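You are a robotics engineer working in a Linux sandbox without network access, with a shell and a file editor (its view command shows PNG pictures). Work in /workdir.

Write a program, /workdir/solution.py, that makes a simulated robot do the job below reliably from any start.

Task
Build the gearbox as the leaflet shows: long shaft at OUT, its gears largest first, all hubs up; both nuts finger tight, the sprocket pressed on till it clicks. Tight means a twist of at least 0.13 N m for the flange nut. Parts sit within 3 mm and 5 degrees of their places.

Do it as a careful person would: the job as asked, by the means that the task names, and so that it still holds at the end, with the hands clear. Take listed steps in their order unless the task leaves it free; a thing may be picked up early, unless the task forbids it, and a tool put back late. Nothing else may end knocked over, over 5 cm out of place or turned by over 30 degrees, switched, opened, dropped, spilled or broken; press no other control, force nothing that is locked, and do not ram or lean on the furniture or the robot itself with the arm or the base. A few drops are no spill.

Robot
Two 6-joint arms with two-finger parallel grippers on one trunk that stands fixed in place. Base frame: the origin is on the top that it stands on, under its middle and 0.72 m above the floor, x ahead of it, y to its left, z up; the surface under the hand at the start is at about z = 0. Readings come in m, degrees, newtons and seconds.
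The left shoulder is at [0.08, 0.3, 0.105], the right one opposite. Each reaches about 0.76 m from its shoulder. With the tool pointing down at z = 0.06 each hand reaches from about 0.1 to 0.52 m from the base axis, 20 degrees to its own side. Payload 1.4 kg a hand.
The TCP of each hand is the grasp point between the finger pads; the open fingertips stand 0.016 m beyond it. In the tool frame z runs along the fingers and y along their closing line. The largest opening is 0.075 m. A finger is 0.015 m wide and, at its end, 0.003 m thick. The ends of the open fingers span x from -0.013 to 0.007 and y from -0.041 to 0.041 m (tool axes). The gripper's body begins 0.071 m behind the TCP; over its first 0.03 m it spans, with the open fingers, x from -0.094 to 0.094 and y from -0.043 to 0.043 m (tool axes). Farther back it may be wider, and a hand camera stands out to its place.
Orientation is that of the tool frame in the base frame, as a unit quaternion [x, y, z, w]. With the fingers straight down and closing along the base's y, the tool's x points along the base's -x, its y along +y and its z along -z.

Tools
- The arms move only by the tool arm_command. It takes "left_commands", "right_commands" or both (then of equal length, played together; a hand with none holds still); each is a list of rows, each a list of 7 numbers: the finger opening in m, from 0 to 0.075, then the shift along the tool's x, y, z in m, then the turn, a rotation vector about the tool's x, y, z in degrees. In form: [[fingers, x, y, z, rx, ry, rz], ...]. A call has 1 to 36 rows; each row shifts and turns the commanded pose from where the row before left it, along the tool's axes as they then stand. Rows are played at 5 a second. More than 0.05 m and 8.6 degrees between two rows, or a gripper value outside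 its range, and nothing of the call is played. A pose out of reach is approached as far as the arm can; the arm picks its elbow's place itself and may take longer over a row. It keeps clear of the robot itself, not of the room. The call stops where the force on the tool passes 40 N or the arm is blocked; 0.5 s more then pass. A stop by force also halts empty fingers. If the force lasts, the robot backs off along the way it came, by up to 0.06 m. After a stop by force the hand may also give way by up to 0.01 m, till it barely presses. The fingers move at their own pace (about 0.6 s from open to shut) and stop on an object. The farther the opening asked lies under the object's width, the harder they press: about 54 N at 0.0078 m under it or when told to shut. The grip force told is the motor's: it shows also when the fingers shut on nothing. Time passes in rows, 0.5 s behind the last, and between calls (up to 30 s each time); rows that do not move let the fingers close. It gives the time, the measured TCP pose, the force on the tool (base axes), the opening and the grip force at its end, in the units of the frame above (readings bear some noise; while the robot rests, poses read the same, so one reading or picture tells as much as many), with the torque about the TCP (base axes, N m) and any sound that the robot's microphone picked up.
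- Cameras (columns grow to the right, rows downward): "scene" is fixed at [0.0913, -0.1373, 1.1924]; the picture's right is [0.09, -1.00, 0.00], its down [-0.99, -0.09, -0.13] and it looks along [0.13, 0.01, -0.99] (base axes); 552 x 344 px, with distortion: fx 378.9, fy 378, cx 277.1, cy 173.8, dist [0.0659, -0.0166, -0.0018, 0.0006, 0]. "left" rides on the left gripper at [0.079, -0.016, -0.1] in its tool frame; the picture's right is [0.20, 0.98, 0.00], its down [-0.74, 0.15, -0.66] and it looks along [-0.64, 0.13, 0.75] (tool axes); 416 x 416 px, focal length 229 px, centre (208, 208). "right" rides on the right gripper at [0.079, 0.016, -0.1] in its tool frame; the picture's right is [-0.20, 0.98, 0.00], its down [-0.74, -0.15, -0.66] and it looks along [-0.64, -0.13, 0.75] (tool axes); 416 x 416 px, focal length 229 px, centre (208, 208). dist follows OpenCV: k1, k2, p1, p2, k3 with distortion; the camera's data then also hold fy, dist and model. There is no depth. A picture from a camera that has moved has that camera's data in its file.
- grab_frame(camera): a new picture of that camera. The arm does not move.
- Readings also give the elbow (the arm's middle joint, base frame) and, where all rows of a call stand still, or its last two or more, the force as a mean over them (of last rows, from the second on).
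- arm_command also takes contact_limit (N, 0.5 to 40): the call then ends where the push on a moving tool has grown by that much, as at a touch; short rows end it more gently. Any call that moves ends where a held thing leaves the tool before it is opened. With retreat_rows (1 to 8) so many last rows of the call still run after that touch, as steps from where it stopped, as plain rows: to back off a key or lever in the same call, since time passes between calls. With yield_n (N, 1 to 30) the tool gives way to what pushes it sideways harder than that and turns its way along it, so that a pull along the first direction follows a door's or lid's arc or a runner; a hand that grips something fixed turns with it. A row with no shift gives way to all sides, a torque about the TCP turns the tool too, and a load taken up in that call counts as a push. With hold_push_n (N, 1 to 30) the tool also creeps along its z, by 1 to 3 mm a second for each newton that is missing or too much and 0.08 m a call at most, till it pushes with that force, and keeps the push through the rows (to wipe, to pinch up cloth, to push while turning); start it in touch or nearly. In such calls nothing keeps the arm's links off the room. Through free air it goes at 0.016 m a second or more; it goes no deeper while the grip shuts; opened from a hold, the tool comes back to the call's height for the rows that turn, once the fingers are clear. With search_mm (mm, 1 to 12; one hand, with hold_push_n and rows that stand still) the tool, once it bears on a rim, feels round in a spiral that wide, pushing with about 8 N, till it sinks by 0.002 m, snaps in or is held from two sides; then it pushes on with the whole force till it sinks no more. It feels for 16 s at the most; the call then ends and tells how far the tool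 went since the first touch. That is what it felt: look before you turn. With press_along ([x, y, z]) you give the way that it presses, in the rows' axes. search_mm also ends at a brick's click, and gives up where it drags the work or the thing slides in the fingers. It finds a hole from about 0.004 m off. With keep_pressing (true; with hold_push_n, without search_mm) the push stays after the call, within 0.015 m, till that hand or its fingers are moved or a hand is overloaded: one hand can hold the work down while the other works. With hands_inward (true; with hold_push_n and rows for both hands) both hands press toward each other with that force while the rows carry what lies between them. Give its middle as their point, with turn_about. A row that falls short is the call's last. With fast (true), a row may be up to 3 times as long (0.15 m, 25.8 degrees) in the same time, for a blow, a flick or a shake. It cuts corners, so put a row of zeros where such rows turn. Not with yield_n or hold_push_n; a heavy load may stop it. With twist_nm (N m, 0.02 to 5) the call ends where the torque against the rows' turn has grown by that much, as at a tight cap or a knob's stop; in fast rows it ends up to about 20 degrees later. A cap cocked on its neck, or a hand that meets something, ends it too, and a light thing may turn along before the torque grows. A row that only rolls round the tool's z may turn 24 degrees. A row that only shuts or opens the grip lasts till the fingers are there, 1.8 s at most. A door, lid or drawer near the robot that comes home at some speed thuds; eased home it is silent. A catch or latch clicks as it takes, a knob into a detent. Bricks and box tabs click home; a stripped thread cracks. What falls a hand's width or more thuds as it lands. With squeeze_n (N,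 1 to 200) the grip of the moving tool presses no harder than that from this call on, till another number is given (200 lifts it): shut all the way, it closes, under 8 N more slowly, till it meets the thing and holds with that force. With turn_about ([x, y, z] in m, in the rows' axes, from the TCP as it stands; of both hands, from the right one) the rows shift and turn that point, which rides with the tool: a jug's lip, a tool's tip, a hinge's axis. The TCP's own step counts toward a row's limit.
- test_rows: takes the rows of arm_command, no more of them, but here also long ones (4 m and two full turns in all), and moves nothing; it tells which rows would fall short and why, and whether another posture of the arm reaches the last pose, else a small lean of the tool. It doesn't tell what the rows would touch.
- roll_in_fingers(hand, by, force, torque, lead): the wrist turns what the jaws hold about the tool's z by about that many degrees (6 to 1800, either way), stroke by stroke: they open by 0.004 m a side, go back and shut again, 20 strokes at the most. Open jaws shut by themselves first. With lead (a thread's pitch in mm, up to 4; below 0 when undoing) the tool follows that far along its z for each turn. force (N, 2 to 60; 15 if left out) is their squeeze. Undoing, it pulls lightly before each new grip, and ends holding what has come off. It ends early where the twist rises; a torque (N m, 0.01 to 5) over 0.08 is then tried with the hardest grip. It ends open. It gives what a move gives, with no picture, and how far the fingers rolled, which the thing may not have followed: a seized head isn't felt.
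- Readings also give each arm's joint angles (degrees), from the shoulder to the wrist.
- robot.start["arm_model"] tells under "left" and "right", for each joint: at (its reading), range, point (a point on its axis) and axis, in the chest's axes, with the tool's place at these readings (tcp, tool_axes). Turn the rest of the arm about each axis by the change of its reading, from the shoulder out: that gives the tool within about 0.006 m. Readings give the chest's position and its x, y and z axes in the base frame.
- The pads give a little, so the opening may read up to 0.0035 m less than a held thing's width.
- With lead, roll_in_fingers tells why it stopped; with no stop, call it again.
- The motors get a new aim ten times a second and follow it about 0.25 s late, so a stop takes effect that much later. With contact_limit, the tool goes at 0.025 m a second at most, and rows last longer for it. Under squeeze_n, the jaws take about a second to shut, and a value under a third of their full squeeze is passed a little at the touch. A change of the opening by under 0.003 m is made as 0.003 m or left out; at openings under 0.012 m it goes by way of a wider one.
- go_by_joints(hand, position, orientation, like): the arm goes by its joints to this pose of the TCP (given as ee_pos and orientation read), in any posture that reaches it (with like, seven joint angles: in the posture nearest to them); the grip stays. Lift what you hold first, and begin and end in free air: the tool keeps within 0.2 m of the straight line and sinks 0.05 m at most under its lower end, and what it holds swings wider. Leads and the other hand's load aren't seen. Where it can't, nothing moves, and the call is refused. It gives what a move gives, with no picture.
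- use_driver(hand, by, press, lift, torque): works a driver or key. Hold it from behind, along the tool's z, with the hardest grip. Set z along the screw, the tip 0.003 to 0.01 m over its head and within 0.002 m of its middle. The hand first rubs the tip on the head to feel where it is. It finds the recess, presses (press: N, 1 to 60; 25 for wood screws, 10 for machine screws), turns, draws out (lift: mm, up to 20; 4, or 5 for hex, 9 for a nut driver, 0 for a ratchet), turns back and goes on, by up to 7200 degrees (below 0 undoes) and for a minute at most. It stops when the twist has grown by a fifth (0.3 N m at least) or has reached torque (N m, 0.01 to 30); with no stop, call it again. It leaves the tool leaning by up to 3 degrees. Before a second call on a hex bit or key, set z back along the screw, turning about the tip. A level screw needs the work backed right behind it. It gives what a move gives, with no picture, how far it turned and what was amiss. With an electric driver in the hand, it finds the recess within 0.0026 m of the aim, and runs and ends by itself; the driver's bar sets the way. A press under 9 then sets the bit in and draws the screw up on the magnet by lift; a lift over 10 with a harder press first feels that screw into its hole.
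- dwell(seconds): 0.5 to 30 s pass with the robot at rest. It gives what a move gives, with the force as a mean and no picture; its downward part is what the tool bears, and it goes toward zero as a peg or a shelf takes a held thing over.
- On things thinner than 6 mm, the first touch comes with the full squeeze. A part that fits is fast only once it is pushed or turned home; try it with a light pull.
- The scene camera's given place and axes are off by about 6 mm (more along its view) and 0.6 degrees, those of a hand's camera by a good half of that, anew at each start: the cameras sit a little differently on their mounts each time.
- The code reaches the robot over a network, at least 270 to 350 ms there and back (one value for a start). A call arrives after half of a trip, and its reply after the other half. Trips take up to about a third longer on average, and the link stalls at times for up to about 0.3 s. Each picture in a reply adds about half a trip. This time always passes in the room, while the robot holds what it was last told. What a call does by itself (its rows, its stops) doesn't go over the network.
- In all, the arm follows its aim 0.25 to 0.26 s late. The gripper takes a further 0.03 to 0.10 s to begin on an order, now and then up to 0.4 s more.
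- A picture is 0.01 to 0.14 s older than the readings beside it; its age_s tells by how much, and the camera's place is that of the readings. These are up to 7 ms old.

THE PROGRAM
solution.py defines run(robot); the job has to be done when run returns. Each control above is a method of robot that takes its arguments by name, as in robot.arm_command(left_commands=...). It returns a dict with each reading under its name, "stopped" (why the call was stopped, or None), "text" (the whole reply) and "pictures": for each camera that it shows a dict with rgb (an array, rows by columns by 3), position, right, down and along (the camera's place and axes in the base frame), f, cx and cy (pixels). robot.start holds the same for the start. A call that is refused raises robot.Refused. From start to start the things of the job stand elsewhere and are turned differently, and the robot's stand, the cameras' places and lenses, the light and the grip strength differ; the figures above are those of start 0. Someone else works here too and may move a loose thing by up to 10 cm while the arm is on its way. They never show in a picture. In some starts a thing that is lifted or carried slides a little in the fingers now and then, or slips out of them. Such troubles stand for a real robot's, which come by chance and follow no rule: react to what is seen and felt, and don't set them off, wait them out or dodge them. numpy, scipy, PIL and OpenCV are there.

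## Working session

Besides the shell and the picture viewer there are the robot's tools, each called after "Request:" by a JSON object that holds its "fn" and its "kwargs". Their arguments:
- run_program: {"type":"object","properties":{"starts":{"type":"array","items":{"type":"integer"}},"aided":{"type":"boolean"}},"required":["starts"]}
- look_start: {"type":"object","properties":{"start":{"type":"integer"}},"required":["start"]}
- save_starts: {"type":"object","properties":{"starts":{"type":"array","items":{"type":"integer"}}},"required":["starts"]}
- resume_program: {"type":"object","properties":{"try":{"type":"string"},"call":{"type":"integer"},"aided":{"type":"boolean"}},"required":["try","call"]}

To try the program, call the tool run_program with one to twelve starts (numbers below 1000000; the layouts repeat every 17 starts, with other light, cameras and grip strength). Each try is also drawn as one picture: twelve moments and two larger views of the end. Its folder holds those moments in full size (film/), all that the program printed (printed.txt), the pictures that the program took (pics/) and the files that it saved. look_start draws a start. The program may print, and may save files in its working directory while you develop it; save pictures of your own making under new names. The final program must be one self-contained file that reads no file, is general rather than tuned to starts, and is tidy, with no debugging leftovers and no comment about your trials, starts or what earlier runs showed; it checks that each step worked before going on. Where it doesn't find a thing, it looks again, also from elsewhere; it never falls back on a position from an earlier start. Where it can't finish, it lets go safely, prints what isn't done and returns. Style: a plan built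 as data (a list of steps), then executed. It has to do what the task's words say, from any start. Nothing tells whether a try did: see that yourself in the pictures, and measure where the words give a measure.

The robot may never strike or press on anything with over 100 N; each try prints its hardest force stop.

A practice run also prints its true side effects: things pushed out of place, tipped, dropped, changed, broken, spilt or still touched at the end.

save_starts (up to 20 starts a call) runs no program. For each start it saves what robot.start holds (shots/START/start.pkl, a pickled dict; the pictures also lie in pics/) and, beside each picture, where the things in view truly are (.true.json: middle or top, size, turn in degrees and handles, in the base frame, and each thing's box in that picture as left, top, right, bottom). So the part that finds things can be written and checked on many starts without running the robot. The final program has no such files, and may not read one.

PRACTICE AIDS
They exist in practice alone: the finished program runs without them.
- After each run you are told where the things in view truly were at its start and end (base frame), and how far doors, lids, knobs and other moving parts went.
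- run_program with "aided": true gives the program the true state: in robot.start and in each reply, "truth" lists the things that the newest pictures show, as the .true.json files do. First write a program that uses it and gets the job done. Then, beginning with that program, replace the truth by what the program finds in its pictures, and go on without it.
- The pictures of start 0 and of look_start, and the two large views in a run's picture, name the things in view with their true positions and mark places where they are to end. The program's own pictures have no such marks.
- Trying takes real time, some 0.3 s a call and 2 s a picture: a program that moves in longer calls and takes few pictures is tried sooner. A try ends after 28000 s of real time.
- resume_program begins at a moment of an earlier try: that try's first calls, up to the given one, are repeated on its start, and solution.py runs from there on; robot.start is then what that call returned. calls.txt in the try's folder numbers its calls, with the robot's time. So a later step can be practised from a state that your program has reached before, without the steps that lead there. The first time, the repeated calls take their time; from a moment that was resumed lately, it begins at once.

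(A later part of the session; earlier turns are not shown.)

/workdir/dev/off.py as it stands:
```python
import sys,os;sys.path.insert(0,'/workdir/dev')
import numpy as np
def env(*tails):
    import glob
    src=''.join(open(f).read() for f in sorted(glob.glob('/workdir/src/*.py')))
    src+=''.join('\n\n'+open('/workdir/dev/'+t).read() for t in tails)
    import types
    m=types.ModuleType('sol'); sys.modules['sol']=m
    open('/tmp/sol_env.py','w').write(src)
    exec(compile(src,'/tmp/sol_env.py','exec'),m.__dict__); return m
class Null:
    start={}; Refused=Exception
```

```bash
cd /workdir && cat src/i_assembly.py src/j_plan.py; cat dev/common.py dev/trace.py dev/build.py
```

```text
# ------------------------------------------------------------------ assembly

IN, OUT = SEAT_Y, -SEAT_Y
SHAFT_FOOT, GEAR_FOOT, SPROCKET_FOOT, NUT_FOOT = 14, 31, 122, 121.5
CLOSE_FIT = 8 * MM
SLIDE = sigmas_of(1.5, 1.5, 0.7, 1.0)
THREAD_START, PITCH, STROKE, FINGER_TIGHT = 130, 1.5, 60 * DEG, 0.25


def tip_pose(point, yaw, tilt):
    """The tool's pose with the tips of the shut fingers on a point."""
    axes = tool_axes(yaw, tilt)
    return frame(axes, point + (TIP_BEYOND * np.cos(tilt) + TIP_HALF * np.sin(tilt)) * Z - axes @ PINCH)


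class Builder(Handler):
    """Fits the parts, with the arm that stands nearer to the housing."""

    grasp = None

    def place(self, y, z):
        return carry(self.housing.pose, np.array([0, y, z]) * MM)

    def height(self, thing):
        return (thing.position[2] - self.housing.position[2]) / MM

    def frontal(self, y, z, rise=0.02, sunk=0.0):
        """A berth between the posts, which the tool reaches from the front."""
        return Berth(self.place(y, z), rise, self.ahead + np.arange(-45, 46, 7.5) * DEG, CLOSE_FIT, sunk)

    # ----- moves that the steps share

    def take(self, part, berth):
        self.grasp = self.fetch(part, self.arm, berth)

    def held(self, y, z, turned=0.0):
        """The tool's pose that has the held part's foot at this place of the housing."""
        return self.holding(self.arm, self.place(y, z), self.grasp.yaw + turned)

    def over(self, y, z):
        return lambda rise: self.held(y, z + rise / MM)

    def over_shaft(self, shaft):
        return lambda rise: self.holding(self.arm, carry(shaft.pose, (shaft.shape.tall + 1.5 * MM) * Z) + rise * Z, self.grasp.yaw)

    def shaft_at(self, y):
        return self.named("long shaft" if y == OUT else "short shaft")

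    def check_hold(self, *others):
        """Looks how the part now sits in the fingers."""
        part = self.arm.held
        for doubt in (1, 3):
            self.belief.loosen(part.slot, doubt * GRIPS[part.kind].doubt(SLIDE))
            if self.look(self.arm, part, *others)[0]:
                return
        raise Trouble(f"the {part.kind} is not in the fingers as it was taken")

    def line_up(self, held_at, *others):
        """Brings the held part just over its hole or pin; held_at(rise) is the tool's pose that high over it."""
        for _ in range(3):
            self.arm.settle(held_at(5 * MM), 0.8 * MM, 3)
            self.look(self.arm, self.arm.held, *others)
            if length((self.arm.held.position - (held_at(0) @ self.arm.held.local)[:3, 3])[:2]) < 0.7 * MM:
                break

    def approach(self, held_at, *others, over=0.018):
        arm = self.arm
        self.travel(arm, arm.lifted(held_at(0), held_at(over)[2, 3]))
        self.check_hold(*others)
        self.line_up(held_at, *others)

    def push(self, poses, step=2 * MM):
        """Aims through these poses, which the soft arm follows as far as it can; gives the held part's height."""
        self.arm.follow(poses, step, 2)
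        return self.height(self.arm.held)

    def enter(self, held_at, *others, depth=2.5 * MM):
        """Starts the held part that deep into its hole or onto its pin, feeling round if it lands on the rim."""
        def entered(poses, step):
            self.push(poses, step)
            return self.arm.held.position[2] < (held_at(-depth) @ self.arm.held.local)[2, 3]

        for _ in range(3):
            low = held_at(-depth - 5.5 * MM)
            spiral = [shifted(low, min(turns + 2, 16) / 16 * 3 * MM * level(1.05 * turns)) for turns in range(20)]
            if entered([held_at(-depth - 4.5 * MM)], 2 * MM) or entered(spiral + [low], 0.01):
                return
            self.arm.follow([held_at(9 * MM)])
            self.check_hold(*others)
            self.line_up(held_at, *others)
        raise Trouble(f"the {self.arm.held.kind} does not go in")

    def release(self, y, z, sigmas, rise=0.03):
        """Eases off, opens and draws back."""
        arm = self.arm
        arm.follow([shifted(arm.pose, -MM * Z)])
        own = heading(arm.held.pose[:3, 0]) - self.ahead
        self.let_go(arm, self.housing, upright(np.array([0, y, z]) * MM, own), sigmas, CLOSE_FIT)
        arm.follow([arm.lifted(arm.pose, arm.pose[2, 3] + rise * share) for share in (0.5, 1)], 0.015)

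    def lies_home(self, part, y, z, sigmas, within):
        """Looks whether the part lies level at its place, from a second side if need be."""
        home = upright(np.array([0, y, z]) * MM, heading(part.local[:3, 0]))
        for stop in (None, (0.07, 0), (0.04, 30), (0.04, -30)):
            if stop is None or self.stand_before(self.arm, *stop):
                part.put(self.housing, home, sigmas)
                if self.look(self.arm, part)[0]:
                    break
        else:
            part.known = False
            raise Trouble(f"the {part.kind} is not at its place")
        if self.height(part) > z + within or lean_of(part.local) > 3.5 * DEG:
            return False
        part.put(self.housing, upright(home[:3, 3], heading(part.local[:3, 0])), sigmas_of(0.5, 2, 0.3, 0.3))
        return True

    def reach_in(self, pose):
        """Goes to a pose in the gearbox: straight from nearby, else from above."""
        if length((self.arm.pose - pose)[:2, 3]) > 0.035:
            self.travel(self.arm, self.arm.lifted(pose, pose[2, 3] + 0.02))
        self.arm.settle(pose, 1.2 * MM, 4)

    def press(self, point, depth):
        """Presses on a point with the tips of the shut fingers."""
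        arm, pose = self.arm, tip_pose(point, self.grasp.yaw, self.grasp.tilt)
        arm.opening = 0.0
        self.reach_in(shifted(pose, 0.008 * Z))
        arm.follow([shifted(pose, -depth * Z)], 3 * MM, 2)
        arm.follow([arm.lifted(pose, pose[2, 3] + rise) for rise in (0.012, 0.03)], 0.015)
        arm.set_opening(0.045)

    # ----- the steps: each part is first fitted, then checked and brought fully home

    def fit_bearing(self, bearing, y, z):
        self.take(bearing, self.frontal(y, 21, sunk=0.008))
        self.approach(self.over(y, SEAT_TOP))
        self.enter(self.over(y, SEAT_TOP))
        self.push([self.held(y, SEAT_TOP - 11)])
        self.release(y, z, sigmas_of(5, 0, 0.4, 2))

    def level_bearing(self, bearing, y, z):
        for _ in range(6):
            if self.lies_home(bearing, y, z, sigmas_of(5, 0, 0.4, 2), 1.7):
                return
            self.press(self.place(y, z + BEARING_TALL + 2) + 13.5 * MM * level(heading(-bearing.pose[:3, 2])), 10 * MM)
        raise Trouble("the bearing does not lie flat in its seat")

    def fit_shaft(self, shaft, y, z):
        self.take(shaft, self.frontal(y, z))
        self.arm.follow([shifted(self.arm.pose, max(0.028 - shaft.position[2], 0) * Z)], 4 * MM)
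        self.approach(self.over(y, SEAT_FLOOR + BEARING_TALL))
        self.enter(self.over(y, SEAT_FLOOR + BEARING_TALL))
        for sway in (0, 1, 2):
            home = self.held(y, z - 5.5)
            rocking = [twisted(home, np.r_[sway * DEG * level(angle), 0, 0, 0]) for angle in range(7 * bool(sway))]
            if self.push(rocking + [home]) < z + 3:
                return self.release(y, z, sigmas_of(0.5, 0, 0.3, 0.3), 0.07)
        raise Trouble(f"the {shaft.kind} does not go down into its bearing")

    def check_shaft(self, shaft, y, z):
        for _ in range(3):
            if self.lies_home(shaft, y, z, sigmas_of(1, 0, 0.4, 2), 2.5):
                return
            self.press(carry(shaft.pose, shaft.shape.tall * Z), 12 * MM)
        raise Trouble(f"the {shaft.kind} does not stand fully down in its bearing")

    def gear_berth(self, y, z):
        """The gear at IN comes first and may slide down the last bit; its partner at OUT is led into mesh."""
        low = z + 6 if y == OUT else max(z + 6, 72)
        return self.frontal(y, low, self.shaft_at(y).shape.tall + (SHAFT_FOOT + 8 - low) * MM)

    def fit_gear(self, gear, y, z):
        shaft = self.shaft_at(y)
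        self.take(gear, self.gear_berth(y, z))
        self.belief.loosen(shaft.slot, sigmas_of(0.3, 0, 0, 0))
        self.approach(self.over_shaft(shaft), shaft, over=0.03)
        self.enter(self.over_shaft(shaft), shaft)
        self.lower_gear(gear, y, z)

    def lower_gear(self, gear, y, z):
        """Pushes the gear down and lets go; where tooth meets tooth, lifts it and turns it by part of a tooth."""
        hull, solids = hull_balls(self.arm.side, GRIPS[gear.kind].width + CLOSE_FIT), self.solids(gear)
        low, tooth, last = self.gear_berth(y, z).foot[2] / MM, 2 * np.pi / gear.shape.teeth, 0
        while low > z + 7 and self.clearance(self.arm, self.held(y, low - 6), hull, solids) > 2 * MM:
            low -= 2
        self.arm.follow([self.held(y, low + 10)], 0.01, 0)
        for turned in np.array([0, 1 / 3, -1 / 3, 1 / 6, -1 / 6]) * tooth:
            lifting = [self.held(y, low + 9, last), self.held(y, low + 9, turned)] if turned else []
            if self.push(lifting + [self.held(y, low - 6, turned)], 4 * MM) < low + 0.5:
                break
            last = turned
        self.release(y, z, sigmas_of(2, 0, 0.6, 4))

    def mesh_gear(self, gear, y, z):
        for _ in range(3):
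            if self.lies_home(gear, y, z, sigmas_of(2, 0, 0.6, 4), 3.5):
                return
            self.arm.opening = GRIPS[gear.kind].width + CLOSE_FIT
            self.reach_in(grasp_pose(gear.kind, self.place(y, self.height(gear)), self.grasp.yaw, self.grasp.tilt))
            self.close_on(self.arm, gear)
            self.lower_gear(gear, y, z)
        raise Trouble(f"the {gear.kind} does not come down to its place")

    def fit_bridge(self, bridge, y, z):
        arm, mouth = self.arm, SHAFT_FOOT + self.shaft_at(OUT).shape.tall / MM + 1.5
        self.take(bridge, Berth(self.place(y, z), 0.012, self.ahead + np.array([-90, 90]) * DEG, CLOSE_FIT, tilts=(0, 32 * DEG)))
        half_turns = round((heading(bridge.pose[:3, 0]) - yaw_of(arm.pose) + self.grasp.yaw - self.ahead) / np.pi)

        def held_at(rise):
            """Lengthwise over the studs, rolled about its length as far as the wrist needs up there."""
            along = level(self.ahead + np.pi / 2)
            goal = upright(self.place(y, mouth) + rise * Z, self.ahead + np.pi * half_turns)
            poses = [twisted(goal, np.r_[-along * roll, 0, 0, 0]) @ inverse(bridge.local) for roll in np.arange(0, 20, 0.5) * DEG]
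            return next((pose for pose in poses if arm.slack(pose) > 1.5 * DEG), poses[-1])

        self.approach(held_at, over=0.016)
        self.enter(held_at)
        for sway in (0, 1, 2):
            home = held_at((z - mouth - 5) * MM)
            rocking = [shifted(home, sway * MM * level(angle)) for angle in range(7 * bool(sway))]
            if self.push([held_at(-depth * MM) for depth in (12, 18, 24) if not sway] + rocking + [home], 3 * MM) < z + 2:
                break
        self.release(y, z, sigmas_of(1, 0.5, 0.6, 3), 0.02)

    def level_bridge(self, bridge, y, z):
        for _ in range(4):
            if self.lies_home(bridge, y, z, sigmas_of(1, 0.5, 0.6, 3), 2.5):
                return
            high = max((carry(bridge.pose, [0, end * 0.057, bridge.shape.tall]) for end in (1, -1)), key=lambda point: point[2])
            self.press(high, 12 * MM)
        raise Trouble("the bridge does not lie on the posts")

    def fit_nut(self, nut, y, z):
        """Sets the nut on its stud and gives it a first turn."""
        outward = heading(self.place(y, z) - self.arm.foot)
        self.take(nut, Berth(self.place(y, z + 4), 0.02, np.array([outward]), CLOSE_FIT, tilts=(12 * DEG, 28 * DEG)))
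        self.approach(self.over(y, STUD_TOP))
        self.enter(self.over(y, STUD_TOP), depth=5 * MM)
        self.push([self.held(y, THREAD_START - 3, -turned) for turned in np.linspace(0, STROKE, 9)], 0.04)
        self.check_hold()
        if self.height(nut) > THREAD_START + 1.5:
            raise Trouble("the nut does not go onto its thread")
        own = heading(nut.pose[:3, 0]) - self.ahead
        self.let_go(self.arm, self.housing, upright(np.array([0, y, THREAD_START - 0.5]) * MM, own), sigmas_of(1, 3, 0.5, 1), 12 * MM)

    def stroke(self, nut, y, height):
        """Swings back, grips and turns; tells whether it had the nut, how far it turned and whether the twist ended it."""
        arm, middle, wide = self.arm, self.grasp.yaw, GRIPS["nut"].width + 12 * MM

        def arc(first, last, sink):
            yaws = np.linspace(first, last, 2 + int(abs(last - first) / (8 * DEG)))[1:]
            return [grasp_pose("nut", self.place(y, height - sink), yaw, self.grasp.tilt) for yaw in yaws]

        first = middle + STROKE + wrap(heading(nut.pose[:3, 0]) + np.pi / 2 - middle + 15 * DEG, 60 * DEG) - 15 * DEG
        rows = arm.rows(arc(middle + wrap(yaw_of(arm.pose) - middle), first, 0), 0.04) + arm.still()
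        arm.opening = 0.0
        arm.play(rows + arm.still())
        gripped, before = abs(arm.width - GRIPS["nut"].width + MM) < 2 * MM, yaw_of(arm.pose)
        stop = arm.play(arm.rows(arc(first, middle - STROKE, 1), 0.04) + arm.still(), twist_nm=FINGER_TIGHT)
        turned = wrap(before - yaw_of(arm.pose))
        arm.opening = wide
        arm.play(arm.still())
        height = max(height - PITCH * turned / (2 * np.pi), NUT_FOOT - 1)
        nut.put(self.housing, upright(np.array([0, y, height]) * MM, before - turned + np.pi / 2 - self.ahead),
                sigmas_of(1, 4 if gripped else 30, 0.5, 1))
        return gripped, turned, bool(stop)

    def tighten_nut(self, nut, y, z):
        """Turns the nut on, stroke by stroke, until two strokes running end early at the twist of finger tight."""
        arm, tight, missed = self.arm, 0, 0
        if length((arm.pose - nut.pose)[:2, 3]) > 0.02 or arm.pose[2, 3] > nut.position[2] + 0.035:
            arm.opening = GRIPS["nut"].width + 12 * MM
            self.reach_in(grasp_pose("nut", nut.position, self.grasp.yaw, self.grasp.tilt))
        for count in range(45):
            gripped, turned, stopped = self.stroke(nut, y, self.height(nut))
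            if stopped or not gripped or count % 4 == 0:
                missed = 0 if self.look(arm, nut)[0] or gripped else missed + 1
            if missed == 2:
                nut.known = False
                raise Trouble("the nut is not on its stud")
            tight = tight + 1 if stopped and gripped and self.height(nut) < z + 2 and (not tight or turned < 30 * DEG) else 0
            if tight == 2:
                return arm.follow([arm.lifted(arm.pose, arm.pose[2, 3] + 0.03)], 0.015)
        raise Trouble("the nut does not come tight")

    def fit_sprocket(self, sprocket, y, z):
        arm, shaft = self.arm, self.shaft_at(y)
        outward = heading(self.place(y, z) - arm.foot)
        self.take(sprocket, Berth(self.place(y, z + 3), 0.025, outward + np.arange(-30, 31, 15) * DEG, CLOSE_FIT))
        self.approach(self.over_shaft(shaft))
        self.enter(self.over_shaft(shaft), depth=5 * MM)
        for depth in (0, 6, 12, 18, 24, 30, 36, 42, 48):
            arm.play(arm.rows([self.held(y, z - depth)], 3 * MM) + arm.still(2))
            log('  press', depth, rel(self, sprocket), arm.force, arm.reply[arm.side + '_torque'], sounds(arm), arm.reply['stopped'], self.look(arm, sprocket), tr(self, sprocket))
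            if sounds(arm) or arm.reply['stopped']:
                log(arm.reply['text'])
                break
        self.release(y, z, sigmas_of(1, 3, 0.5, 2))

    def click_sprocket(self, sprocket, y, z):
        self.lies_home(sprocket, y, z, sigmas_of(1, 3, 0.5, 2), 2)


# ---------------------------------------------------------------------- plan

@dataclass(frozen=True)
class Step:
    """A part, the place of its foot in the housing (mm), how it is fitted, and how that is checked and finished."""
    kind: str
    y: float
    z: float
    fit: Callable
    finish: Callable

    def __str__(self):
        return self.kind + {0: "", 1: " on the IN side", -1: " on the OUT side"}[np.sign(self.y)]


GEAR_PAIRS = [("small red gear", "large red gear"), ("small yellow gear", "large yellow gear"),
              ("large blue gear", "small blue gear"), ("large green gear", "small green gear")]
PLAN = [
    Step("bearing", OUT, SEAT_FLOOR, Builder.fit_bearing, Builder.level_bearing),
    Step("bearing", IN, SEAT_FLOOR, Builder.fit_bearing, Builder.level_bearing),
    Step("short shaft", IN, SHAFT_FOOT, Builder.fit_shaft, Builder.check_shaft),
    Step("long shaft", OUT, SHAFT_FOOT, Builder.fit_shaft, Builder.check_shaft),
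    *(Step(kind, y, GEAR_FOOT + tier * GEAR_TALL, Builder.fit_gear, Builder.mesh_gear)
      for tier, pair in enumerate(GEAR_PAIRS) for kind, y in zip(pair, (IN, OUT))),
    Step("bridge", 0, POST_TOP, Builder.fit_bridge, Builder.level_bridge),
    Step("nut", POST_Y, NUT_FOOT, Builder.fit_nut, Builder.tighten_nut),
    Step("nut", -POST_Y, NUT_FOOT, Builder.fit_nut, Builder.tighten_nut),
    Step("sprocket", OUT, SPROCKET_FOOT, Builder.fit_sprocket, Builder.click_sprocket),
]


class Job(Builder):
    """Goes through the plan, and tries a step again where it fails."""

    ATTEMPTS = 8

    def __init__(self, robot):
        super().__init__(robot)
        self.fitted = []

    def choose(self, kind):
        """The part of a kind that is under way or else nearest; looks for one if none is known."""
        parts = [part for part in self.parts if part.kind == kind and part not in self.fitted]
        lost = [part for part in parts if not part.known]
        if len(lost) == len(parts):
            part = max(lost, key=lambda part: part.position.any())
            self.search([part], part.position if part.position.any() else None)
        parts = [part for part in parts if part.known]
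        if not parts:
            raise Trouble(f"found no {kind}")
        return min(parts, key=lambda part: (not part.parent, length(part.position - self.arm.foot)))

    def draw_back(self):
        """Notes a part that has left the fingers, and lifts the hands clear."""
        for arm in self.arms:
            arm.play(arm.still(2))
            part = arm.held
            if part and not GRIPS[part.kind].fits(arm.width):
                part.put(None, upright(part.position * [1, 1, 0]), ON_TABLE)
                arm.held, part.known = None, False
            if not arm.held:
                arm.set_opening(max(arm.opening, min(arm.width + CLOSE_FIT, OPEN)))
            arm.play(arm.rows((self.column(arm, arm.pose, 0.17) or [])[1:], 0.015))

    def carry_out(self, step):
        for attempt in range(self.ATTEMPTS):
            try:
                if attempt:
                    self.draw_back()
                for arm in self.arms:
                    if arm.held and "shaft" not in arm.held.kind:
                        self.set_aside(arm)
                part = self.choose(step.kind)
                if part.parent is not self.housing:
                    step.fit(self, part, step.y, step.z)
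                step.finish(self, part, step.y, step.z)
                return self.fitted.append(part)
            except Trouble as trouble:
                print(f"{step}: {trouble}")
        raise Trouble(f"gave up on the {step}")

    def clear_away(self):
        """Puts down what is still held and takes the hands away from the work."""
        self.draw_back()
        for arm in self.rests:
            try:
                self.set_aside(arm)
                self.park(arm)
            except Trouble as trouble:
                print(trouble)


def run(robot):
    job = Job(robot)
    try:
        job.survey()
        for step in PLAN:
            job.carry_out(step)
    except (Trouble, robot.Refused) as trouble:
        print(trouble)
    job.clear_away()
    left = PLAN[len(job.fitted):]
    print("Not done: " + ", ".join(map(str, left)) if left else "The gearbox is built.")
# ---------------- dev helpers
import pickle, os, sys, time
np.set_printoptions(precision=2, suppress=True, linewidth=170)
KIND = {'ball bearing': 'bearing', 'short input shaft': 'short shaft', 'long output shaft': 'long shaft', 'bearing bridge': 'bridge', 'flange nut': 'nut', 'drive sprocket': 'sprocket'}
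def kind_of(n): return KIND.get(n, n.replace('-hubbed', ''))
class Tap:
    """counts calls and logs replies"""
    def __init__(s, robot, n=0):
        s.r = robot; s.start = robot.start; s.Refused = robot.Refused; s.n = n; s.truth = robot.start.get('truth'); s.f = open('replies.txt', 'a')
    def __getattr__(s, k):
        if k.startswith('__'): raise AttributeError(k)
        def call(**a):
            rep = getattr(s.r, k)(**a); s.n += 1
            if 'truth' in rep: s.truth = rep['truth']
            opts = {x: (y if 'commands' not in x else len(y)) for x, y in a.items()}
            s.f.write(f"{s.n} {k} {opts} " + str({x: y for x, y in rep.items() if x not in ('text', 'pictures', 'truth', 'chest position', 'chest axes') and 'elbow' not in x and (x.split('_')[0] not in SIDES or any(x.split('_')[0] in str(z) for z in (*a, *[v for v in a.values() if isinstance(v, str)])))}) + '\n'); s.f.flush()
            return rep
        return call
    def __getstate__(s): return {'n': s.n}
    def __setstate__(s, d): s.__dict__.update(d)
def by_truth(room, truth):
    T = {}
    for t in truth: T.setdefault(kind_of(t['name']), []).append(t)
    a, b = (np.array(T[k][0]['centre']) * [1, 1, 0] for k in ('long shaft', 'short shaft'))
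    yaw = round((heading(b - a) / DEG - 90) / 45) * 45 * DEG
    room.rack.put(None, upright((a + b) / 2, yaw), sigmas_of(.05, 1, 2, .2))
    h = (a + b) / 2 - turn(yaw * Z) @ [.115, .2, 0]
    room.housing.put(None, upright(h, yaw), sigmas_of(.02, .5, 2, .1))
    room.leaflet.put(None, upright(h + .185 * level(yaw), yaw), sigmas_of(.1, 5, 30, 1))
    for th in room.things[3:]:
        t = T[th.kind].pop()
        th.put(None, upright([*t['centre'][:2], t['foot_top_z'][0]], (t['yaw'] - (90 if th.kind == 'bridge' else 0)) * DEG), sigmas_of(.3, 30 if th.kind in ('nut', 'sprocket') else 2 if th.kind == 'bridge' else 0, 2, .3))
SHOTS = []
_pic, _sight = Room.picture, Room.sight
def pic2(s, arm):
    v = _pic(s, arm); SHOTS.append(dict(n=s.robot.n, side=arm.side, seen=[])); return v
def sight2(s, arm, view, thing, *a):
    r = _sight(s, arm, view, thing, *a)
    SHOTS[-1]['seen'].append((s.things.index(thing), r))
    SHOTS[-1].update(cam=arm.camera.pose, tool=arm.pose, told=arm.told, width=arm.width, errors=arm.errors.copy(), held=arm.held and s.things.index(arm.held),
                     poses=[t.pose if t.known else None for t in s.things], truth=s.robot.truth)
    return r
Room.picture, Room.sight = pic2, sight2
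def save(job, tag):
    class P(pickle.Pickler):
        def persistent_id(s, o):
            if isinstance(o, Shape): return ('shape', next(k for k, v in SHAPES.items() if v is o))
            if isinstance(o, Tap): return ('robot', '')
            if isinstance(o, type) and o.__name__ in globals() and globals()[o.__name__] is o and o.__module__ == Room.__module__: return ('class', o.__name__)
    P(open(f'state_{job.robot.n}_{tag}.pkl', 'wb')).dump(job)
    pickle.dump(SHOTS, open('shots.pkl', 'wb'))
def load(robot, path):
    tap = Tap(robot, int(os.path.basename(path).split('_')[1]))
    class U(pickle.Unpickler):
        def persistent_load(s, p): return SHAPES[p[1]] if p[0] == 'shape' else tap if p[0] == 'robot' else globals()[p[1]]
    return U(open(path, 'rb')).load()
def mm(v): return (np.asarray(v) * 1e3).round(1)
def tw(t): return np.r_[t[:3] / DEG, t[3:] / MM].round(1)
# ---------------- dev trace
_log = open('log.txt', 'a', buffering=1)
def log(*a): print(*a, file=_log)
def rel(room, th): return tw(twist_between(np.eye(4), inverse(room.housing.pose) @ th.pose))
def tr(room, th):
    c = [t for t in room.robot.truth or [] if kind_of(t['name']) == th.kind]
    t = min(c, key=lambda t: length(np.array(t['centre']) - th.position), default=None)
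    return t and f"true {mm(t['centre'][:2])} z{mm(t['foot_top_z'])} tilt {t['tilt']} yaw {t['yaw']}" or ''
def traced(cls, name, show):
    fn = getattr(cls, name)
    def wrap_(s, *a, **k):
        try: r = fn(s, *a, **k)
        except Trouble as e:
            if not getattr(e, 'logged', 0): log('   !!', s.robot.n, name, e); e.logged = 1
            raise
        log(f'  {s.robot.n} {name}', show(s, r, *a)); return r
    setattr(cls, name, wrap_)
def sounds(arm): return {k[:40]: str(v)[:90] for k, v in arm.reply.items() if k not in ('t', 'stopped', 'text', 'pictures', 'truth', 'stops so far', 'arm_model') and k.split('_')[0] not in SIDES and 'chest' not in k and 'joints allow' not in k} or ''
traced(Room, 'look', lambda s, r, arm, *th: f"{arm.side[0]}{len(SHOTS)} {r} " + (f"{th[0].kind} {rel(s, th[0])} at {mm(th[0].position)} {tr(s, th[0])}" if th else ''))
traced(Handler, 'close_on', lambda s, r, arm, th: f"{arm.side} {th.kind} w {mm(arm.width)} tilt {np.arccos(min(1, -arm.pose[2, 2])) / DEG:.0f} yaw {yaw_of(arm.pose) / DEG:.0f} at {mm(th.position)}")
traced(Handler, 'put_down', lambda s, r, arm, spot, yaw: f"{mm(spot)}")
traced(Builder, 'push', lambda s, r, poses, *a: f"aim {mm((poses[-1] @ s.arm.held.local)[2, 3])} got {rel(s, s.arm.held)} F {s.arm.force}")
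traced(Builder, 'press', lambda s, r, p, *a: f"{mm(p - s.housing.position)}")
traced(Builder, 'lies_home', lambda s, r, *a: r)
traced(Builder, 'stroke', lambda s, r, nut, y, h: f"{r[0]} turned {r[1] / DEG:.0f} stop {r[2]} h {h:.1f} T {s.arm.reply[s.arm.side + '_torque']}")
traced(Scout, 'adopt', lambda s, r, arm, th, pose: f"{th.kind} {s.seen.get(th)} {mm(pose[:2, 3])}")
_play = Arm.play
def play2(s, rows, **o):
    r = _play(s, rows, **o)
    if rows and (sounds(s) or r and 'twist' not in r): log('   ~~', s.robot.n, sounds(s), str(r)[:70], mm(s.pose[:3, 3]))
    return r
Arm.play = play2
_carry, _run, _init = Job.carry_out, run, Job.__init__
def carry2(s, step):
    save(s, str(len(s.fitted))); log('==', step, s.arm.reply['t'], 'call', s.robot.n); _carry(s, step)
Job.carry_out = carry2
_print = print
def print(*a, **k):
    if 'file' not in k: _print('PRINT', *a, file=_log); a = [str(x)[:150] for x in a]
    _print(*a, **k)
def run(robot):
    try: _run(Tap(robot))
    finally: pickle.dump(SHOTS, open('shots.pkl', 'wb'))
import glob,sys
src=''.join(open(f).read() for f in sorted(glob.glob('/workdir/src/*.py')))
open('/workdir/dev/core.py','w').write(src)
out=src+''.join('\n\n'+open('/workdir/dev/'+t).read() for t in sys.argv[1:])
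open('/workdir/solution.py','w').write(out)
```

```bash
cd /workdir; cat dev/fake.py dev/fk.sh dev/sh.py dev/hp.py
```

```text
"""kinematic stand-in for the robot: checks the planner on all layouts"""
from off import *
import u, time, hp
os.makedirs('/tmp/fk',exist_ok=True); os.chdir('/tmp/fk'); M=env('common.py'); globals().update({k:v for k,v in vars(M).items() if not k.startswith('__')})
class Fake:
    Refused=RuntimeError
    def __init__(s,i):
        s.start=u.start(i); s.t=0; s.n=0; s.truth=hp.LAY[str(i)]
        s.L={k:Linkage(s.start,k) for k in SIDES}
        s.P={k:frame(Rotation.from_quat(s.start[k+'_orientation']).as_matrix(),s.start[k+'_ee_pos']) for k in SIDES}
    def arm_command(s,**a):
        side='left' if 'left_commands' in a else 'right'; rows=a[side+'_commands']; stop=None
        for r in rows:
            p=s.P[side]@frame(turn(np.array(r[4:])*DEG),r[1:4]); s.t+=.2
            if s.L[side].slack(s.L[side].solve(p))<-.5*DEG: stop='out of reach %s'%(s.L[side].solve(p)/DEG).round(); break
            s.P[side]=p
        s.t+=.9; s.n+=1; p=s.P[side]
        return {'stopped':stop,side+'_width':rows[-1][0] or s.w,side+'_orientation':Rotation.from_matrix(p[:3,:3]).as_quat(),side+'_ee_pos':p[:3,3],side+'_contact_force':[0,0,0],side+'_torque':[0,0,0],'heard':'click'}
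def setup(i,seed):
    rb=Fake(i); rb.w=0; room=Job(rb); by_truth(room,rb.truth); rng=np.random.default_rng(seed)
    for a in room.arms:
        if seed: a.errors[0]=rng.normal(0,2.8,6)*DEG; a.correct(np.zeros(24))
        room.draw_in(a); room.choose_rest(a)
    return rb,room
def trial(i,seed):
    rb,room=setup(i,seed); picks=[]
    def look(arm,*th): rb.t+=.4; return [True]*len(th)
    room.look=look; M.log=lambda *a:0; M.rel=M.tr=M.sounds=lambda *a:0
    co=room.close_on
    def close(arm,th): rb.w=GRIPS[th.kind].width; picks.append('%s%d'%(arm.side[0],np.arccos(min(1,-arm.pose[2,2]))/DEG+.5)); co(arm,th)
    room.close_on=close
    out=[]; t0=time.process_time()
    for st in PLAN:
        th=room.choose(st.kind); picks.clear()
        try: st.fit(room,th,st.y,st.z); out.append('+'.join(picks))
        except Trouble as e:
            out.append('[%s %s: %s]'%(st.kind,mm(th.position[:2]),str(e)[-45:]))
            for a in room.arms: a.held=None
            for a in room.arms:
                p=rb.P[a.side]=room.rests[a]; a.read(p); a.aim=p
        th.put(room.housing,upright(np.array([0,st.y,st.z])*MM),sigmas_of(1,1,1,1)); room.fitted.append(th)
    print(i,seed,'t=%d cpu=%d'%(rb.t,time.process_time()-t0),' '.join(out),flush=True)
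if __name__=='__main__':
    for i in eval(sys.argv[1]): trial(i,int(sys.argv[2]) and int(sys.argv[2])*100+i)
#!/bin/bash
cd /workdir/dev; export OMP_NUM_THREADS=1 OPENBLAS_NUM_THREADS=1; (timeout 550 python fake.py "range(0,17,2)" $1 > /tmp/f0.txt 2>&1 & timeout 550 python fake.py "range(1,17,2)" $1 > /tmp/f1.txt 2>&1; wait); cat /tmp/f0.txt /tmp/f1.txt
"""sh.py run:idx[:thing] ... -> mosaic of hand pictures with overlays"""
from off import *
import u,pickle,glob,cv2
os.chdir('/tmp'); globals().update({k:v for k,v in vars(env()).items() if not k.startswith('__')})
_c={}
def shots(run):
    if run not in _c:
        d='/workdir/runs/'+run
        S=pickle.load(open(d+'/shots.pkl','rb'))
        fs=sorted([f for f in glob.glob(d+'/pics/*.png') if 'scene' not in f and '/000_' not in f],key=lambda f:int(os.path.basename(f).split('_')[0]))
        assert len(fs)==len(S),(len(fs),len(S))
        for s,f in zip(S,fs): s['file']=f
        _c[run]=S
    return _c[run]
def viewof(s):
    p=u.loadpic(s['file']); v=View(p); v.pose=s['cam']; v.hide_gripper(s['tool'],s['width']); v.rgb=p['rgb']; return v
def solids_of(s,*but):
    out=[]
    for k,p in enumerate(s['poses']):
        if p is None or k in but: continue
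        t=Thing(Belief(),KINDS[k]); t.local=p; out.append(t.solids())
    return np.vstack(out)
def draw(s,ks,half=60,scale=4,poses=None,lines=True):
    v=viewof(s); poses=poses or s['poses']
    c=np.int32(v.project(carry(poses[ks[0]],[0,0,SHAPES[KINDS[ks[0]]].tall/2 if SHAPES[KINDS[ks[0]]].solids else 0]))) if half<208 else np.array([208,208])
    c=np.clip(c,half,416-half); o=c-half
    im=cv2.resize(v.rgb[o[1]:o[1]+2*half,o[0]:o[0]+2*half],None,fx=scale,fy=scale,interpolation=cv2.INTER_CUBIC)
    im=np.uint8(255*(im/255.)**.8)
    if lines:
      for k in ks:
        px=Outline(v,SHAPES[KINDS[k]],poses[k],solids_of(s,k)).lay(np.zeros(6))[0]
        for p in px: cv2.circle(im,tuple(np.int32((p-o)*scale)),1,(0,255,255) if k else (255,0,255),-1)
    return im
if __name__=='__main__':
    n,half,scale=int(sys.argv[1]),int(sys.argv[2]),float(sys.argv[3]); ims=[]
    for a in sys.argv[4:]:
        run,i,*k=a.split(':'); s=shots(run)[int(i)-1]
        ks=[int(x) for x in k if x!='n'] or [x for x,_ in s['seen'][1:2]]+[0]
        ims.append(draw(s,ks,half,scale,lines='n' not in k))
    u.mosaic(ims,n)
import u,numpy as np,json
LAY=json.load(open('/workdir/dev/layouts.json'))
def housing_true(T):
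    a,b=(np.array(next(t for t in T if t['name']==k)['centre'][:2]) for k in ('long output shaft','short input shaft'))
    d=b-a; yaw=np.radians(round((np.degrees(np.arctan2(d[1],d[0]))-90)/45)*45); c,s=np.cos(yaw),np.sin(yaw)
    return (a+b)/2-np.array([[c,-s],[s,c]])@[.115,.2],yaw
```

```bash
cd /workdir && ls runs runs/019 && for d in runs/019/*; do if [ -d $d ]; then echo $d; grep -A22 "== sprocket" $d/log.txt | cut -c1-260 | tail -16; fi; done
```

```text
runs:
002_start1
003_start3
004_start5
005_start8
006_start4
007_start8
008_start8
009_start8
010_start8
011_start8
012_start8
013_start8
014_start1
014_start6
015_start11
015_start15
015_start25
015_start4
016_start1
016_start11
016_start14
016_start8
017_start0
017_start1
017_start13
017_start14
017_start8
017_start9
018_start11
019_start1
019_start11
019_start13
019_start14
019_start3
019_start8ls: cannot access 'runs/019': No such file or directory
```

```bash
cd /workdir && for d in runs/019_start1 runs/019_start8; do echo $d; grep -A32 "== sprocket" $d/log.txt | cut -c1-230 | grep -v "^left\|^right\|^chest" | tail -24; done; tail -22 runs/019_start1/replies.txt | cut -c1-520 | grep arm_command | head -12
```

```text
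runs/019_start1
  605 look r133 [True] sprocket [  -0.1   -0.1   -7.7   97.5 -144.3    0.7] at [ 507.8 -360.8    0.8] true [ 492. -382.] z[ 0. 15.] tilt 0 yaw -9.0
  608 close_on right sprocket w 26.6 tilt 15 yaw 15 at [ 507.8 -360.6    0.8]
  611 look r134 [True] sprocket [  0.2  -0.6 -13.7  -1.4 -26.5 159.9] at [ 403.6 -247.6  160. ] true [ 393. -266.] z[158. 174.] tilt 0 yaw -14.0
  615 look r135 [True] sprocket [ -0.1   0.2 -13.5  -0.5 -25.7 146.6] at [ 404.5 -246.9  146.6] true [ 394. -265.] z[145. 161.] tilt 1 yaw -14.0
  619 look r136 [True] sprocket [ -0.1   0.1 -13.5  -0.3 -25.5 147.1] at [ 404.7 -246.6  147.1] true [ 394. -265.] z[145. 161.] tilt 1 yaw -14.0
  620 push aim 132.8 got [ -0.1  -0.2 -13.5   0.6 -25.  134.3] F [2.5 0.5 0.4]
  622 look r137 [True] sprocket [  0.   -0.4 -13.5   0.3 -25.3 126.1] at [ 405.3 -246.4  126.2] true [ 395. -265.] z[125. 140.] tilt 0 yaw -14.0
  press 0 [ -0.1  -0.3 -13.5   0.7 -25.1 125. ] [ 2.1 -0.1  1.3] [0.01, 0.02, 0.01]  None [True] true [ 395. -265.] z[125. 140.] tilt 0 yaw -14.0
  624 look r138 [True] sprocket [  0.3  -1.3 -13.6   0.4 -25.3 126. ] at [ 405.4 -246.4  126.1] true [ 395. -265.] z[124. 140.] tilt 0 yaw -14.0
  press 6 [  0.2  -1.1 -13.5   0.9 -25.2 124.7] [1.1 0.  3.8] [0.02, 0.06, -0.01]  None [True] true [ 395. -265.] z[124. 140.] tilt 0 yaw -14.0
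  626 look r139 [True] sprocket [  0.5  -2.2 -13.5   1.  -25.2 125.9] at [ 406.  -246.3  126. ] true [ 395. -265.] z[124. 140.] tilt 0 yaw -13.0
  press 12 [  0.6  -2.2 -13.6   1.6 -25.4 125.1] [0.4 0.2 7. ] [0.08, 0.04, 0.02]  None [True] true [ 395. -265.] z[124. 140.] tilt 0 yaw -13.0
  628 look r140 [True] sprocket [  0.5  -2.5 -13.5   1.3 -25.1 125.8] at [ 406.3 -246.2  125.8] true [ 395. -265.] z[124. 140.] tilt 0 yaw -13.0
  press 18 [  0.5  -2.4 -13.4   1.6 -24.6 124.8] [0.6 0.2 9.9] [0.11, 0.04, -0.03]  None [True] true [ 395. -265.] z[124. 140.] tilt 0 yaw -13.0
  630 look r141 [True] sprocket [  0.8  -3.6 -13.6   1.6 -25.1 125.7] at [ 406.6 -246.2  125.7] true [ 395. -265.] z[124. 140.] tilt 0 yaw -13.0
  press 24 [  0.8  -3.5 -13.5   2.  -24.9 124.5] [-2.3 -1.  11.1] [0.14, -0.01, -0.01]  None [True] true [ 395. -265.] z[124. 140.] tilt 0 yaw -13.0
  632 look r142 [True] sprocket [  0.9  -3.9 -13.6   2.4 -25.  125.5] at [ 407.3 -246.   125.6] true [ 396. -265.] z[124. 140.] tilt 0 yaw -12.0
  press 30 [  0.9  -4.1 -13.6   2.9 -25.  124.5] [-1.7  0.2 15.9] [0.05, 0.03, -0.03]  None [True] true [ 396. -265.] z[124. 140.] tilt 0 yaw -12.0
  634 look r143 [False] sprocket [  1.1  -4.9 -13.6   2.5 -25.  125.5] at [ 407.4 -246.1  125.5] true [ 396. -265.] z[124. 140.] tilt 0 yaw -12.0
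  press 36 [  1.   -4.8 -13.6   2.9 -25.  124.3] [-3.2 -0.3 15.1] [0.07, 0.02, -0.03]  None [False] true [ 396. -265.] z[124. 140.] tilt 0 yaw -12.0
   ~~ 635 {'heard': 'snap'} None [ 403.2 -246.9  145.5]
  636 look r144 [False] sprocket [  1.2  -5.2 -13.6   2.7 -25.  124.4] at [ 407.6 -246.   124.5] true [ 396. -265.] z[123. 139.] tilt 0 yaw -12.0
  press 42 [  1.2  -5.2 -13.7   3.  -25.1 123.4] [-3.2 -0.3 19.4] [0.07, -0.01, -0.05] {'heard': 'snap'} None [False] true [ 396. -265.] z[123. 139.] tilt 0 yaw -12.0
t: 1314.5
runs/019_start8
  620 look l139 [True] sprocket [ -0.8  -1.2  39.9  -1.2 -25.4 164.5] at [388.  139.1 164.5] true [393. 135.] z[163. 179.] tilt 1 yaw -126.0
  624 look l140 [True] sprocket [  0.1  -0.2  40.1   1.2 -24.6 147.4] at [390.4 140.  147.4] true [396. 135.] z[145. 161.] tilt 1 yaw -126.0
  627 look l141 [True] sprocket [ -0.2   0.1  40.1   0.8 -25.8 147.5] at [389.9 138.8 147.5] true [396. 134.] z[145. 161.] tilt 1 yaw -126.0
  628 look l142 [True] sprocket [ -0.2   0.   40.1   0.7 -25.8 147.5] at [389.9 138.8 147.5] true [396. 134.] z[145. 161.] tilt 1 yaw -126.0
  629 push aim 132.7 got [  0.3   0.5  40.1  -0.7 -25.2 131.3] F [ 0.4 -0.8 -0.1]
  631 look l143 [True] sprocket [ -0.5  -0.3  40.1   0.2 -25.5 126.8] at [389.4 139.  126.8] true [395. 135.] z[124. 141.] tilt 1 yaw -127.0
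  press 0 [ -0.6  -0.4  40.   -0.5 -25.3 126.5] [ 1.5 -1.2  3.8] [0.03, 0.02, 0.01]  None [True] true [395. 135.] z[124. 141.] tilt 1 yaw -127.0
  633 look l144 [True] sprocket [ -1.1  -0.9  40.1   0.4 -25.6 126.4] at [389.6 138.9 126.4] true [395. 135.] z[124. 140.] tilt 1 yaw -127.0
  press 6 [ -1.   -0.8  40.   -0.6 -25.2 126.3] [ 0.9 -0.6  5.2] [0.14, 0.05, 0.01]  None [True] true [395. 135.] z[124. 140.] tilt 1 yaw -127.0
  635 look l145 [True] sprocket [ -1.6  -1.3  39.9   0.6 -25.6 126.3] at [389.8 138.9 126.3] true [395. 135.] z[124. 140.] tilt 0 yaw -127.0
  press 12 [ -1.7  -1.4  39.9   0.1 -24.9 126.2] [0.1 0.  7.1] [0.15, 0.13, 0.02]  None [True] true [395. 135.] z[124. 140.] tilt 0 yaw -127.0
  637 look l146 [True] sprocket [ -2.   -1.8  39.9   0.7 -25.6 126.2] at [389.9 138.9 126.2] true [395. 135.] z[124. 140.] tilt 0 yaw -127.0
  press 18 [ -2.   -1.7  39.8  -0.2 -25.4 125.9] [-0.6 -0.5 10.7] [0.12, 0.15, 0.0]  None [True] true [395. 135.] z[124. 140.] tilt 0 yaw -127.0
  639 look l147 [True] sprocket [ -2.5  -2.3  39.9   0.9 -25.8 126.1] at [390.1 138.8 126.1] true [395. 135.] z[125. 140.] tilt 0 yaw -128.0
  press 24 [ -2.6  -2.2  39.8   0.1 -25.5 125.9] [-0.7  0.5 12.1] [0.08, 0.17, 0.0]  None [True] true [395. 135.] z[125. 140.] tilt 0 yaw -128.0
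  641 look l148 [False] sprocket [ -3.   -2.6  39.9   1.  -25.8 126.1] at [390.2 138.8 126.1] true [395. 135.] z[124. 140.] tilt 0 yaw -128.0
  press 30 [ -2.9  -2.5  40.    0.6 -24.7 125.7] [-0.1 -0.3 15.9] [0.08, 0.16, -0.01]  None [False] true [395. 135.] z[124. 140.] tilt 0 yaw -128.0
  643 look l149 [False] sprocket [ -3.5  -3.1  39.9   1.2 -25.9 125.9] at [390.4 138.6 125.9] true [395. 135.] z[124. 140.] tilt 0 yaw -129.0
  press 36 [ -3.5  -3.   39.8   0.5 -25.5 125.5] [-1.   1.2 17.3] [0.13, 0.15, 0.02]  None [False] true [395. 135.] z[124. 140.] tilt 0 yaw -129.0
  645 look l150 [False] sprocket [ -4.1  -3.8  39.9   1.3 -26.  125.8] at [390.5 138.5 125.7] true [395. 135.] z[124. 140.] tilt 1 yaw -129.0
  press 42 [ -4.   -3.7  39.9   0.3 -25.9 125.5] [-1.8  0.6 19.1] [0.15, 0.24, -0.04]  None [False] true [395. 135.] z[124. 140.] tilt 1 yaw -129.0
  647 look l151 [False] sprocket [ -4.5  -4.1  39.9   1.4 -26.1 125.5] at [390.7 138.4 125.5] true [395. 135.] z[124. 140.] tilt 1 yaw -129.0
  press 48 [ -4.5  -4.   39.8   0.5 -26.4 125.2] [-2.5  2.7 22.8] [0.12, 0.3, 0.0]  None [False] true [395. 135.] z[124. 140.] tilt 1 yaw -129.0
  651 look l152 [True] sprocket [ -0.1  -0.7  36.8   0.3 -25.2 126.7] at [389.5 139.3 126.7] true [395. 135.] z[125. 140.] tilt 0 yaw -130.0
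625 arm_command {'right_commands': 5} {'stopped': None, 't': 1302.2, 'right_ee_pos': [0.3919, -0.2673, 0.1453], 'right_orientation': [-0.073, 0.991, -0.005, 0.113], 'right_contact_force': [0.4, 0.2, 7.0], 'right_mean force': [1.1, 0.48, 6.5], 'right_torque': [0.08, 0.04, 0.02], 'right_width': 0.0265, 'right_grasp_force': 56.2, 'right_joint angles': [6.5, 11.3, 0.0, 86.7, 69.0, 91.2, -2.1], "right joints allow a turn about the tool's z of": [120.0, -120.0]}
627 arm_command {'right_commands': 4} {'stopped': None, 't': 1304.5, 'right_ee_pos': [0.3919, -0.2669, 0.145], 'right_orientation': [-0.074, 0.991, -0.006, 0.115], 'right_contact_force': [0.6, 0.2, 9.9], 'right_mean force': [0.77, -0.43, 10.27], 'right_torque': [0.11, 0.04, -0.03], 'right_width': 0.0265, 'right_grasp_force': 57.2, 'right_joint angles': [6.6, 11.0, 0.0, 87.2, 68.6, 91.2, -2.1], "right joints allow a turn about the tool's z of": [120.0, -120.0]}
629 arm_command {'right_commands': 5} {'stopped': None, 't': 1307.1, 'right_ee_pos': [0.392, -0.267, 0.1442], 'right_orientation': [-0.073, 0.989, -0.005, 0.125], 'right_contact_force': [-2.3, -1.0, 11.1], 'right_mean force': [-1.24, -0.55, 10.86], 'right_torque': [0.14, -0.01, -0.01], 'right_width': 0.0265, 'right_grasp_force': 57.2, 'right_joint angles': [6.5, 9.9, 0.0, 88.7, 67.1, 91.1, -2.0], "right joints allow a turn about the tool's z of": [120.0, -120.0]}
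631 arm_command {'right_commands': 5} {'stopped': None, 't': 1309.7, 'right_ee_pos': [0.3925, -0.2671, 0.1439], 'right_orientation': [-0.072, 0.989, -0.005, 0.13], 'right_contact_force': [-1.7, 0.2, 15.9], 'right_mean force': [-0.58, -0.02, 15.79], 'right_torque': [0.05, 0.03, -0.03], 'right_width': 0.0264, 'right_grasp_force': 57.1, 'right_joint angles': [6.5, 9.6, 0.0, 89.2, 66.4, 91.1, -2.0], "right joints allow a turn about the tool's z of": [120.0, -120.0]}
633 arm_command {'right_commands': 4} {'stopped': None, 't': 1312.2, 'right_ee_pos': [0.3925, -0.2673, 0.1435], 'right_orientation': [-0.072, 0.988, -0.005, 0.137], 'right_contact_force': [-3.2, -0.3, 15.1], 'right_mean force': [-2.44, -0.5, 16.67], 'right_torque': [0.07, 0.02, -0.03], 'right_width': 0.0264, 'right_grasp_force': 56.9, 'right_joint angles': [6.4, 8.6, 0.0, 90.5, 65.2, 91.1, -2.0], "right joints allow a turn about the tool's z of": [120.0, -120.0]}
635 arm_command {'right_commands': 4} {'stopped': None, 't': 1314.5, 'right_ee_pos': [0.3923, -0.2676, 0.1424], 'right_orientation': [-0.071, 0.988, -0.004, 0.14], 'right_contact_force': [-3.2, -0.3, 19.4], 'right_mean force': [-2.58, -0.3, 20.29], 'right_torque': [0.07, -0.01, -0.05], 'right_width': 0.0264, 'right_grasp_force': 56.5, 'right_joint angles': [6.4, 8.3, 0.0, 91.1, 64.5, 91.1, -2.0], "right joints allow a turn about the tool's z of": [120.0, -120.0], 'heard': 'snap'}
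637 arm_command {'right_commands': 2} {'stopped': None, 't': 1316.5, 'right_ee_pos': [0.3922, -0.2679, 0.1433], 'right_orientation': [-0.071, 0.987, -0.004, 0.143], 'right_contact_force': [-0.6, 0.3, -1.5], 'right_torque': [0.01, -0.12, 0.01], 'right_width': 0.0264, 'right_grasp_force': 57.3, 'right_joint angles': [6.3, 8.1, 0.0, 91.2, 64.5, 91.0, -2.1], "right joints allow a turn about the tool's z of": [120.0, -120.0]}
638 arm_command {'right_commands': 3} {'stopped': None, 't': 1318.2, 'right_ee_pos': [0.3922, -0.2678, 0.1433], 'right_orientation': [-0.071, 0.987, -0.004, 0.143], 'right_contact_force': [-0.4, -0.8, -1.5], 'right_mean force': [0.05, 0.12, -0.74], 'right_torque': [0.01, 0.04, 0.01], 'right_width': 0.0354, 'right_grasp_force': 0.1, 'right_joint angles': [6.3, 8.1, 0.0, 91.2, 64.4, 91.0, -2.1], "right joints allow a turn about the tool's z of": [120.0, -120.0]}
639 arm_command {'right_commands': 5} {'stopped': None, 't': 1320.0, 'right_ee_pos': [0.3938, -0.2677, 0.1756], 'right_orientation': [-0.071, 0.986, -0.004, 0.149], 'right_contact_force': [-1.2, 0.4, -1.8], 'right_torque': [0.03, -0.03, -0.05], 'right_width': 0.0354, 'right_grasp_force': 0.1, 'right_joint angles': [6.3, 8.6, 0.0, 83.3, 71.0, 91.0, -2.1], "right joints allow a turn about the tool's z of": [120.0, -120.0]}
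641 arm_command {'left_commands': 2} {'stopped': None, 't': 1322.4, 'left_ee_pos': [0.0937, 0.5322, 0.2041], 'left_orientation': [-0.648, 0.729, 0.139, 0.174], 'left_contact_force': [-0.1, 0.4, 0.0], 'left_mean force': [-0.14, -0.02, 0.24], 'left_torque': [0.01, 0.02, 0.01], 'left_width': 0.0513, 'left_grasp_force': 0.1, 'left_joint angles': [-82.6, -19.3, 0.0, 103.3, 70.3, 89.0, 0.9], "left joints allow a turn about the tool's z of": [130.0, -120.0]}
642 arm_command {'left_commands': 3} {'stopped': None, 't': 1324.0, 'left_ee_pos': [0.0937, 0.5322, 0.2041], 'left_orientation': [-0.648, 0.729, 0.139, 0.174], 'left_contact_force': [-0.3, -0.6, -0.6], 'left_mean force': [0.02, 0.1, -0.16], 'left_torque': [0.02, 0.02, 0.03], 'left_width': 0.0593, 'left_grasp_force': 0.1, 'left_joint angles': [-82.6, -19.3, 0.0, 103.3, 70.3, 89.0, 0.9], "left joints allow a turn about the tool's z of": [130.0, -120.0]}
643 arm_command {'right_commands': 2} {'stopped': None, 't': 1325.3, 'right_ee_pos': [0.3939, -0.2677, 0.1757], 'right_orientation': [-0.071, 0.986, -0.004, 0.149], 'right_contact_force': [-1.8, 0.6, -0.5], 'right_mean force': [-1.26, -0.21, -1.07], 'right_torque': [-0.02, -0.04, -0.02], 'right_width': 0.0354, 'right_grasp_force': 0.0, 'right_joint angles': [6.3, 8.6, 0.0, 83.2, 71.0, 91.0, -2.1], "right joints allow a turn about the tool's z of": [120.0, -120.0]}
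```

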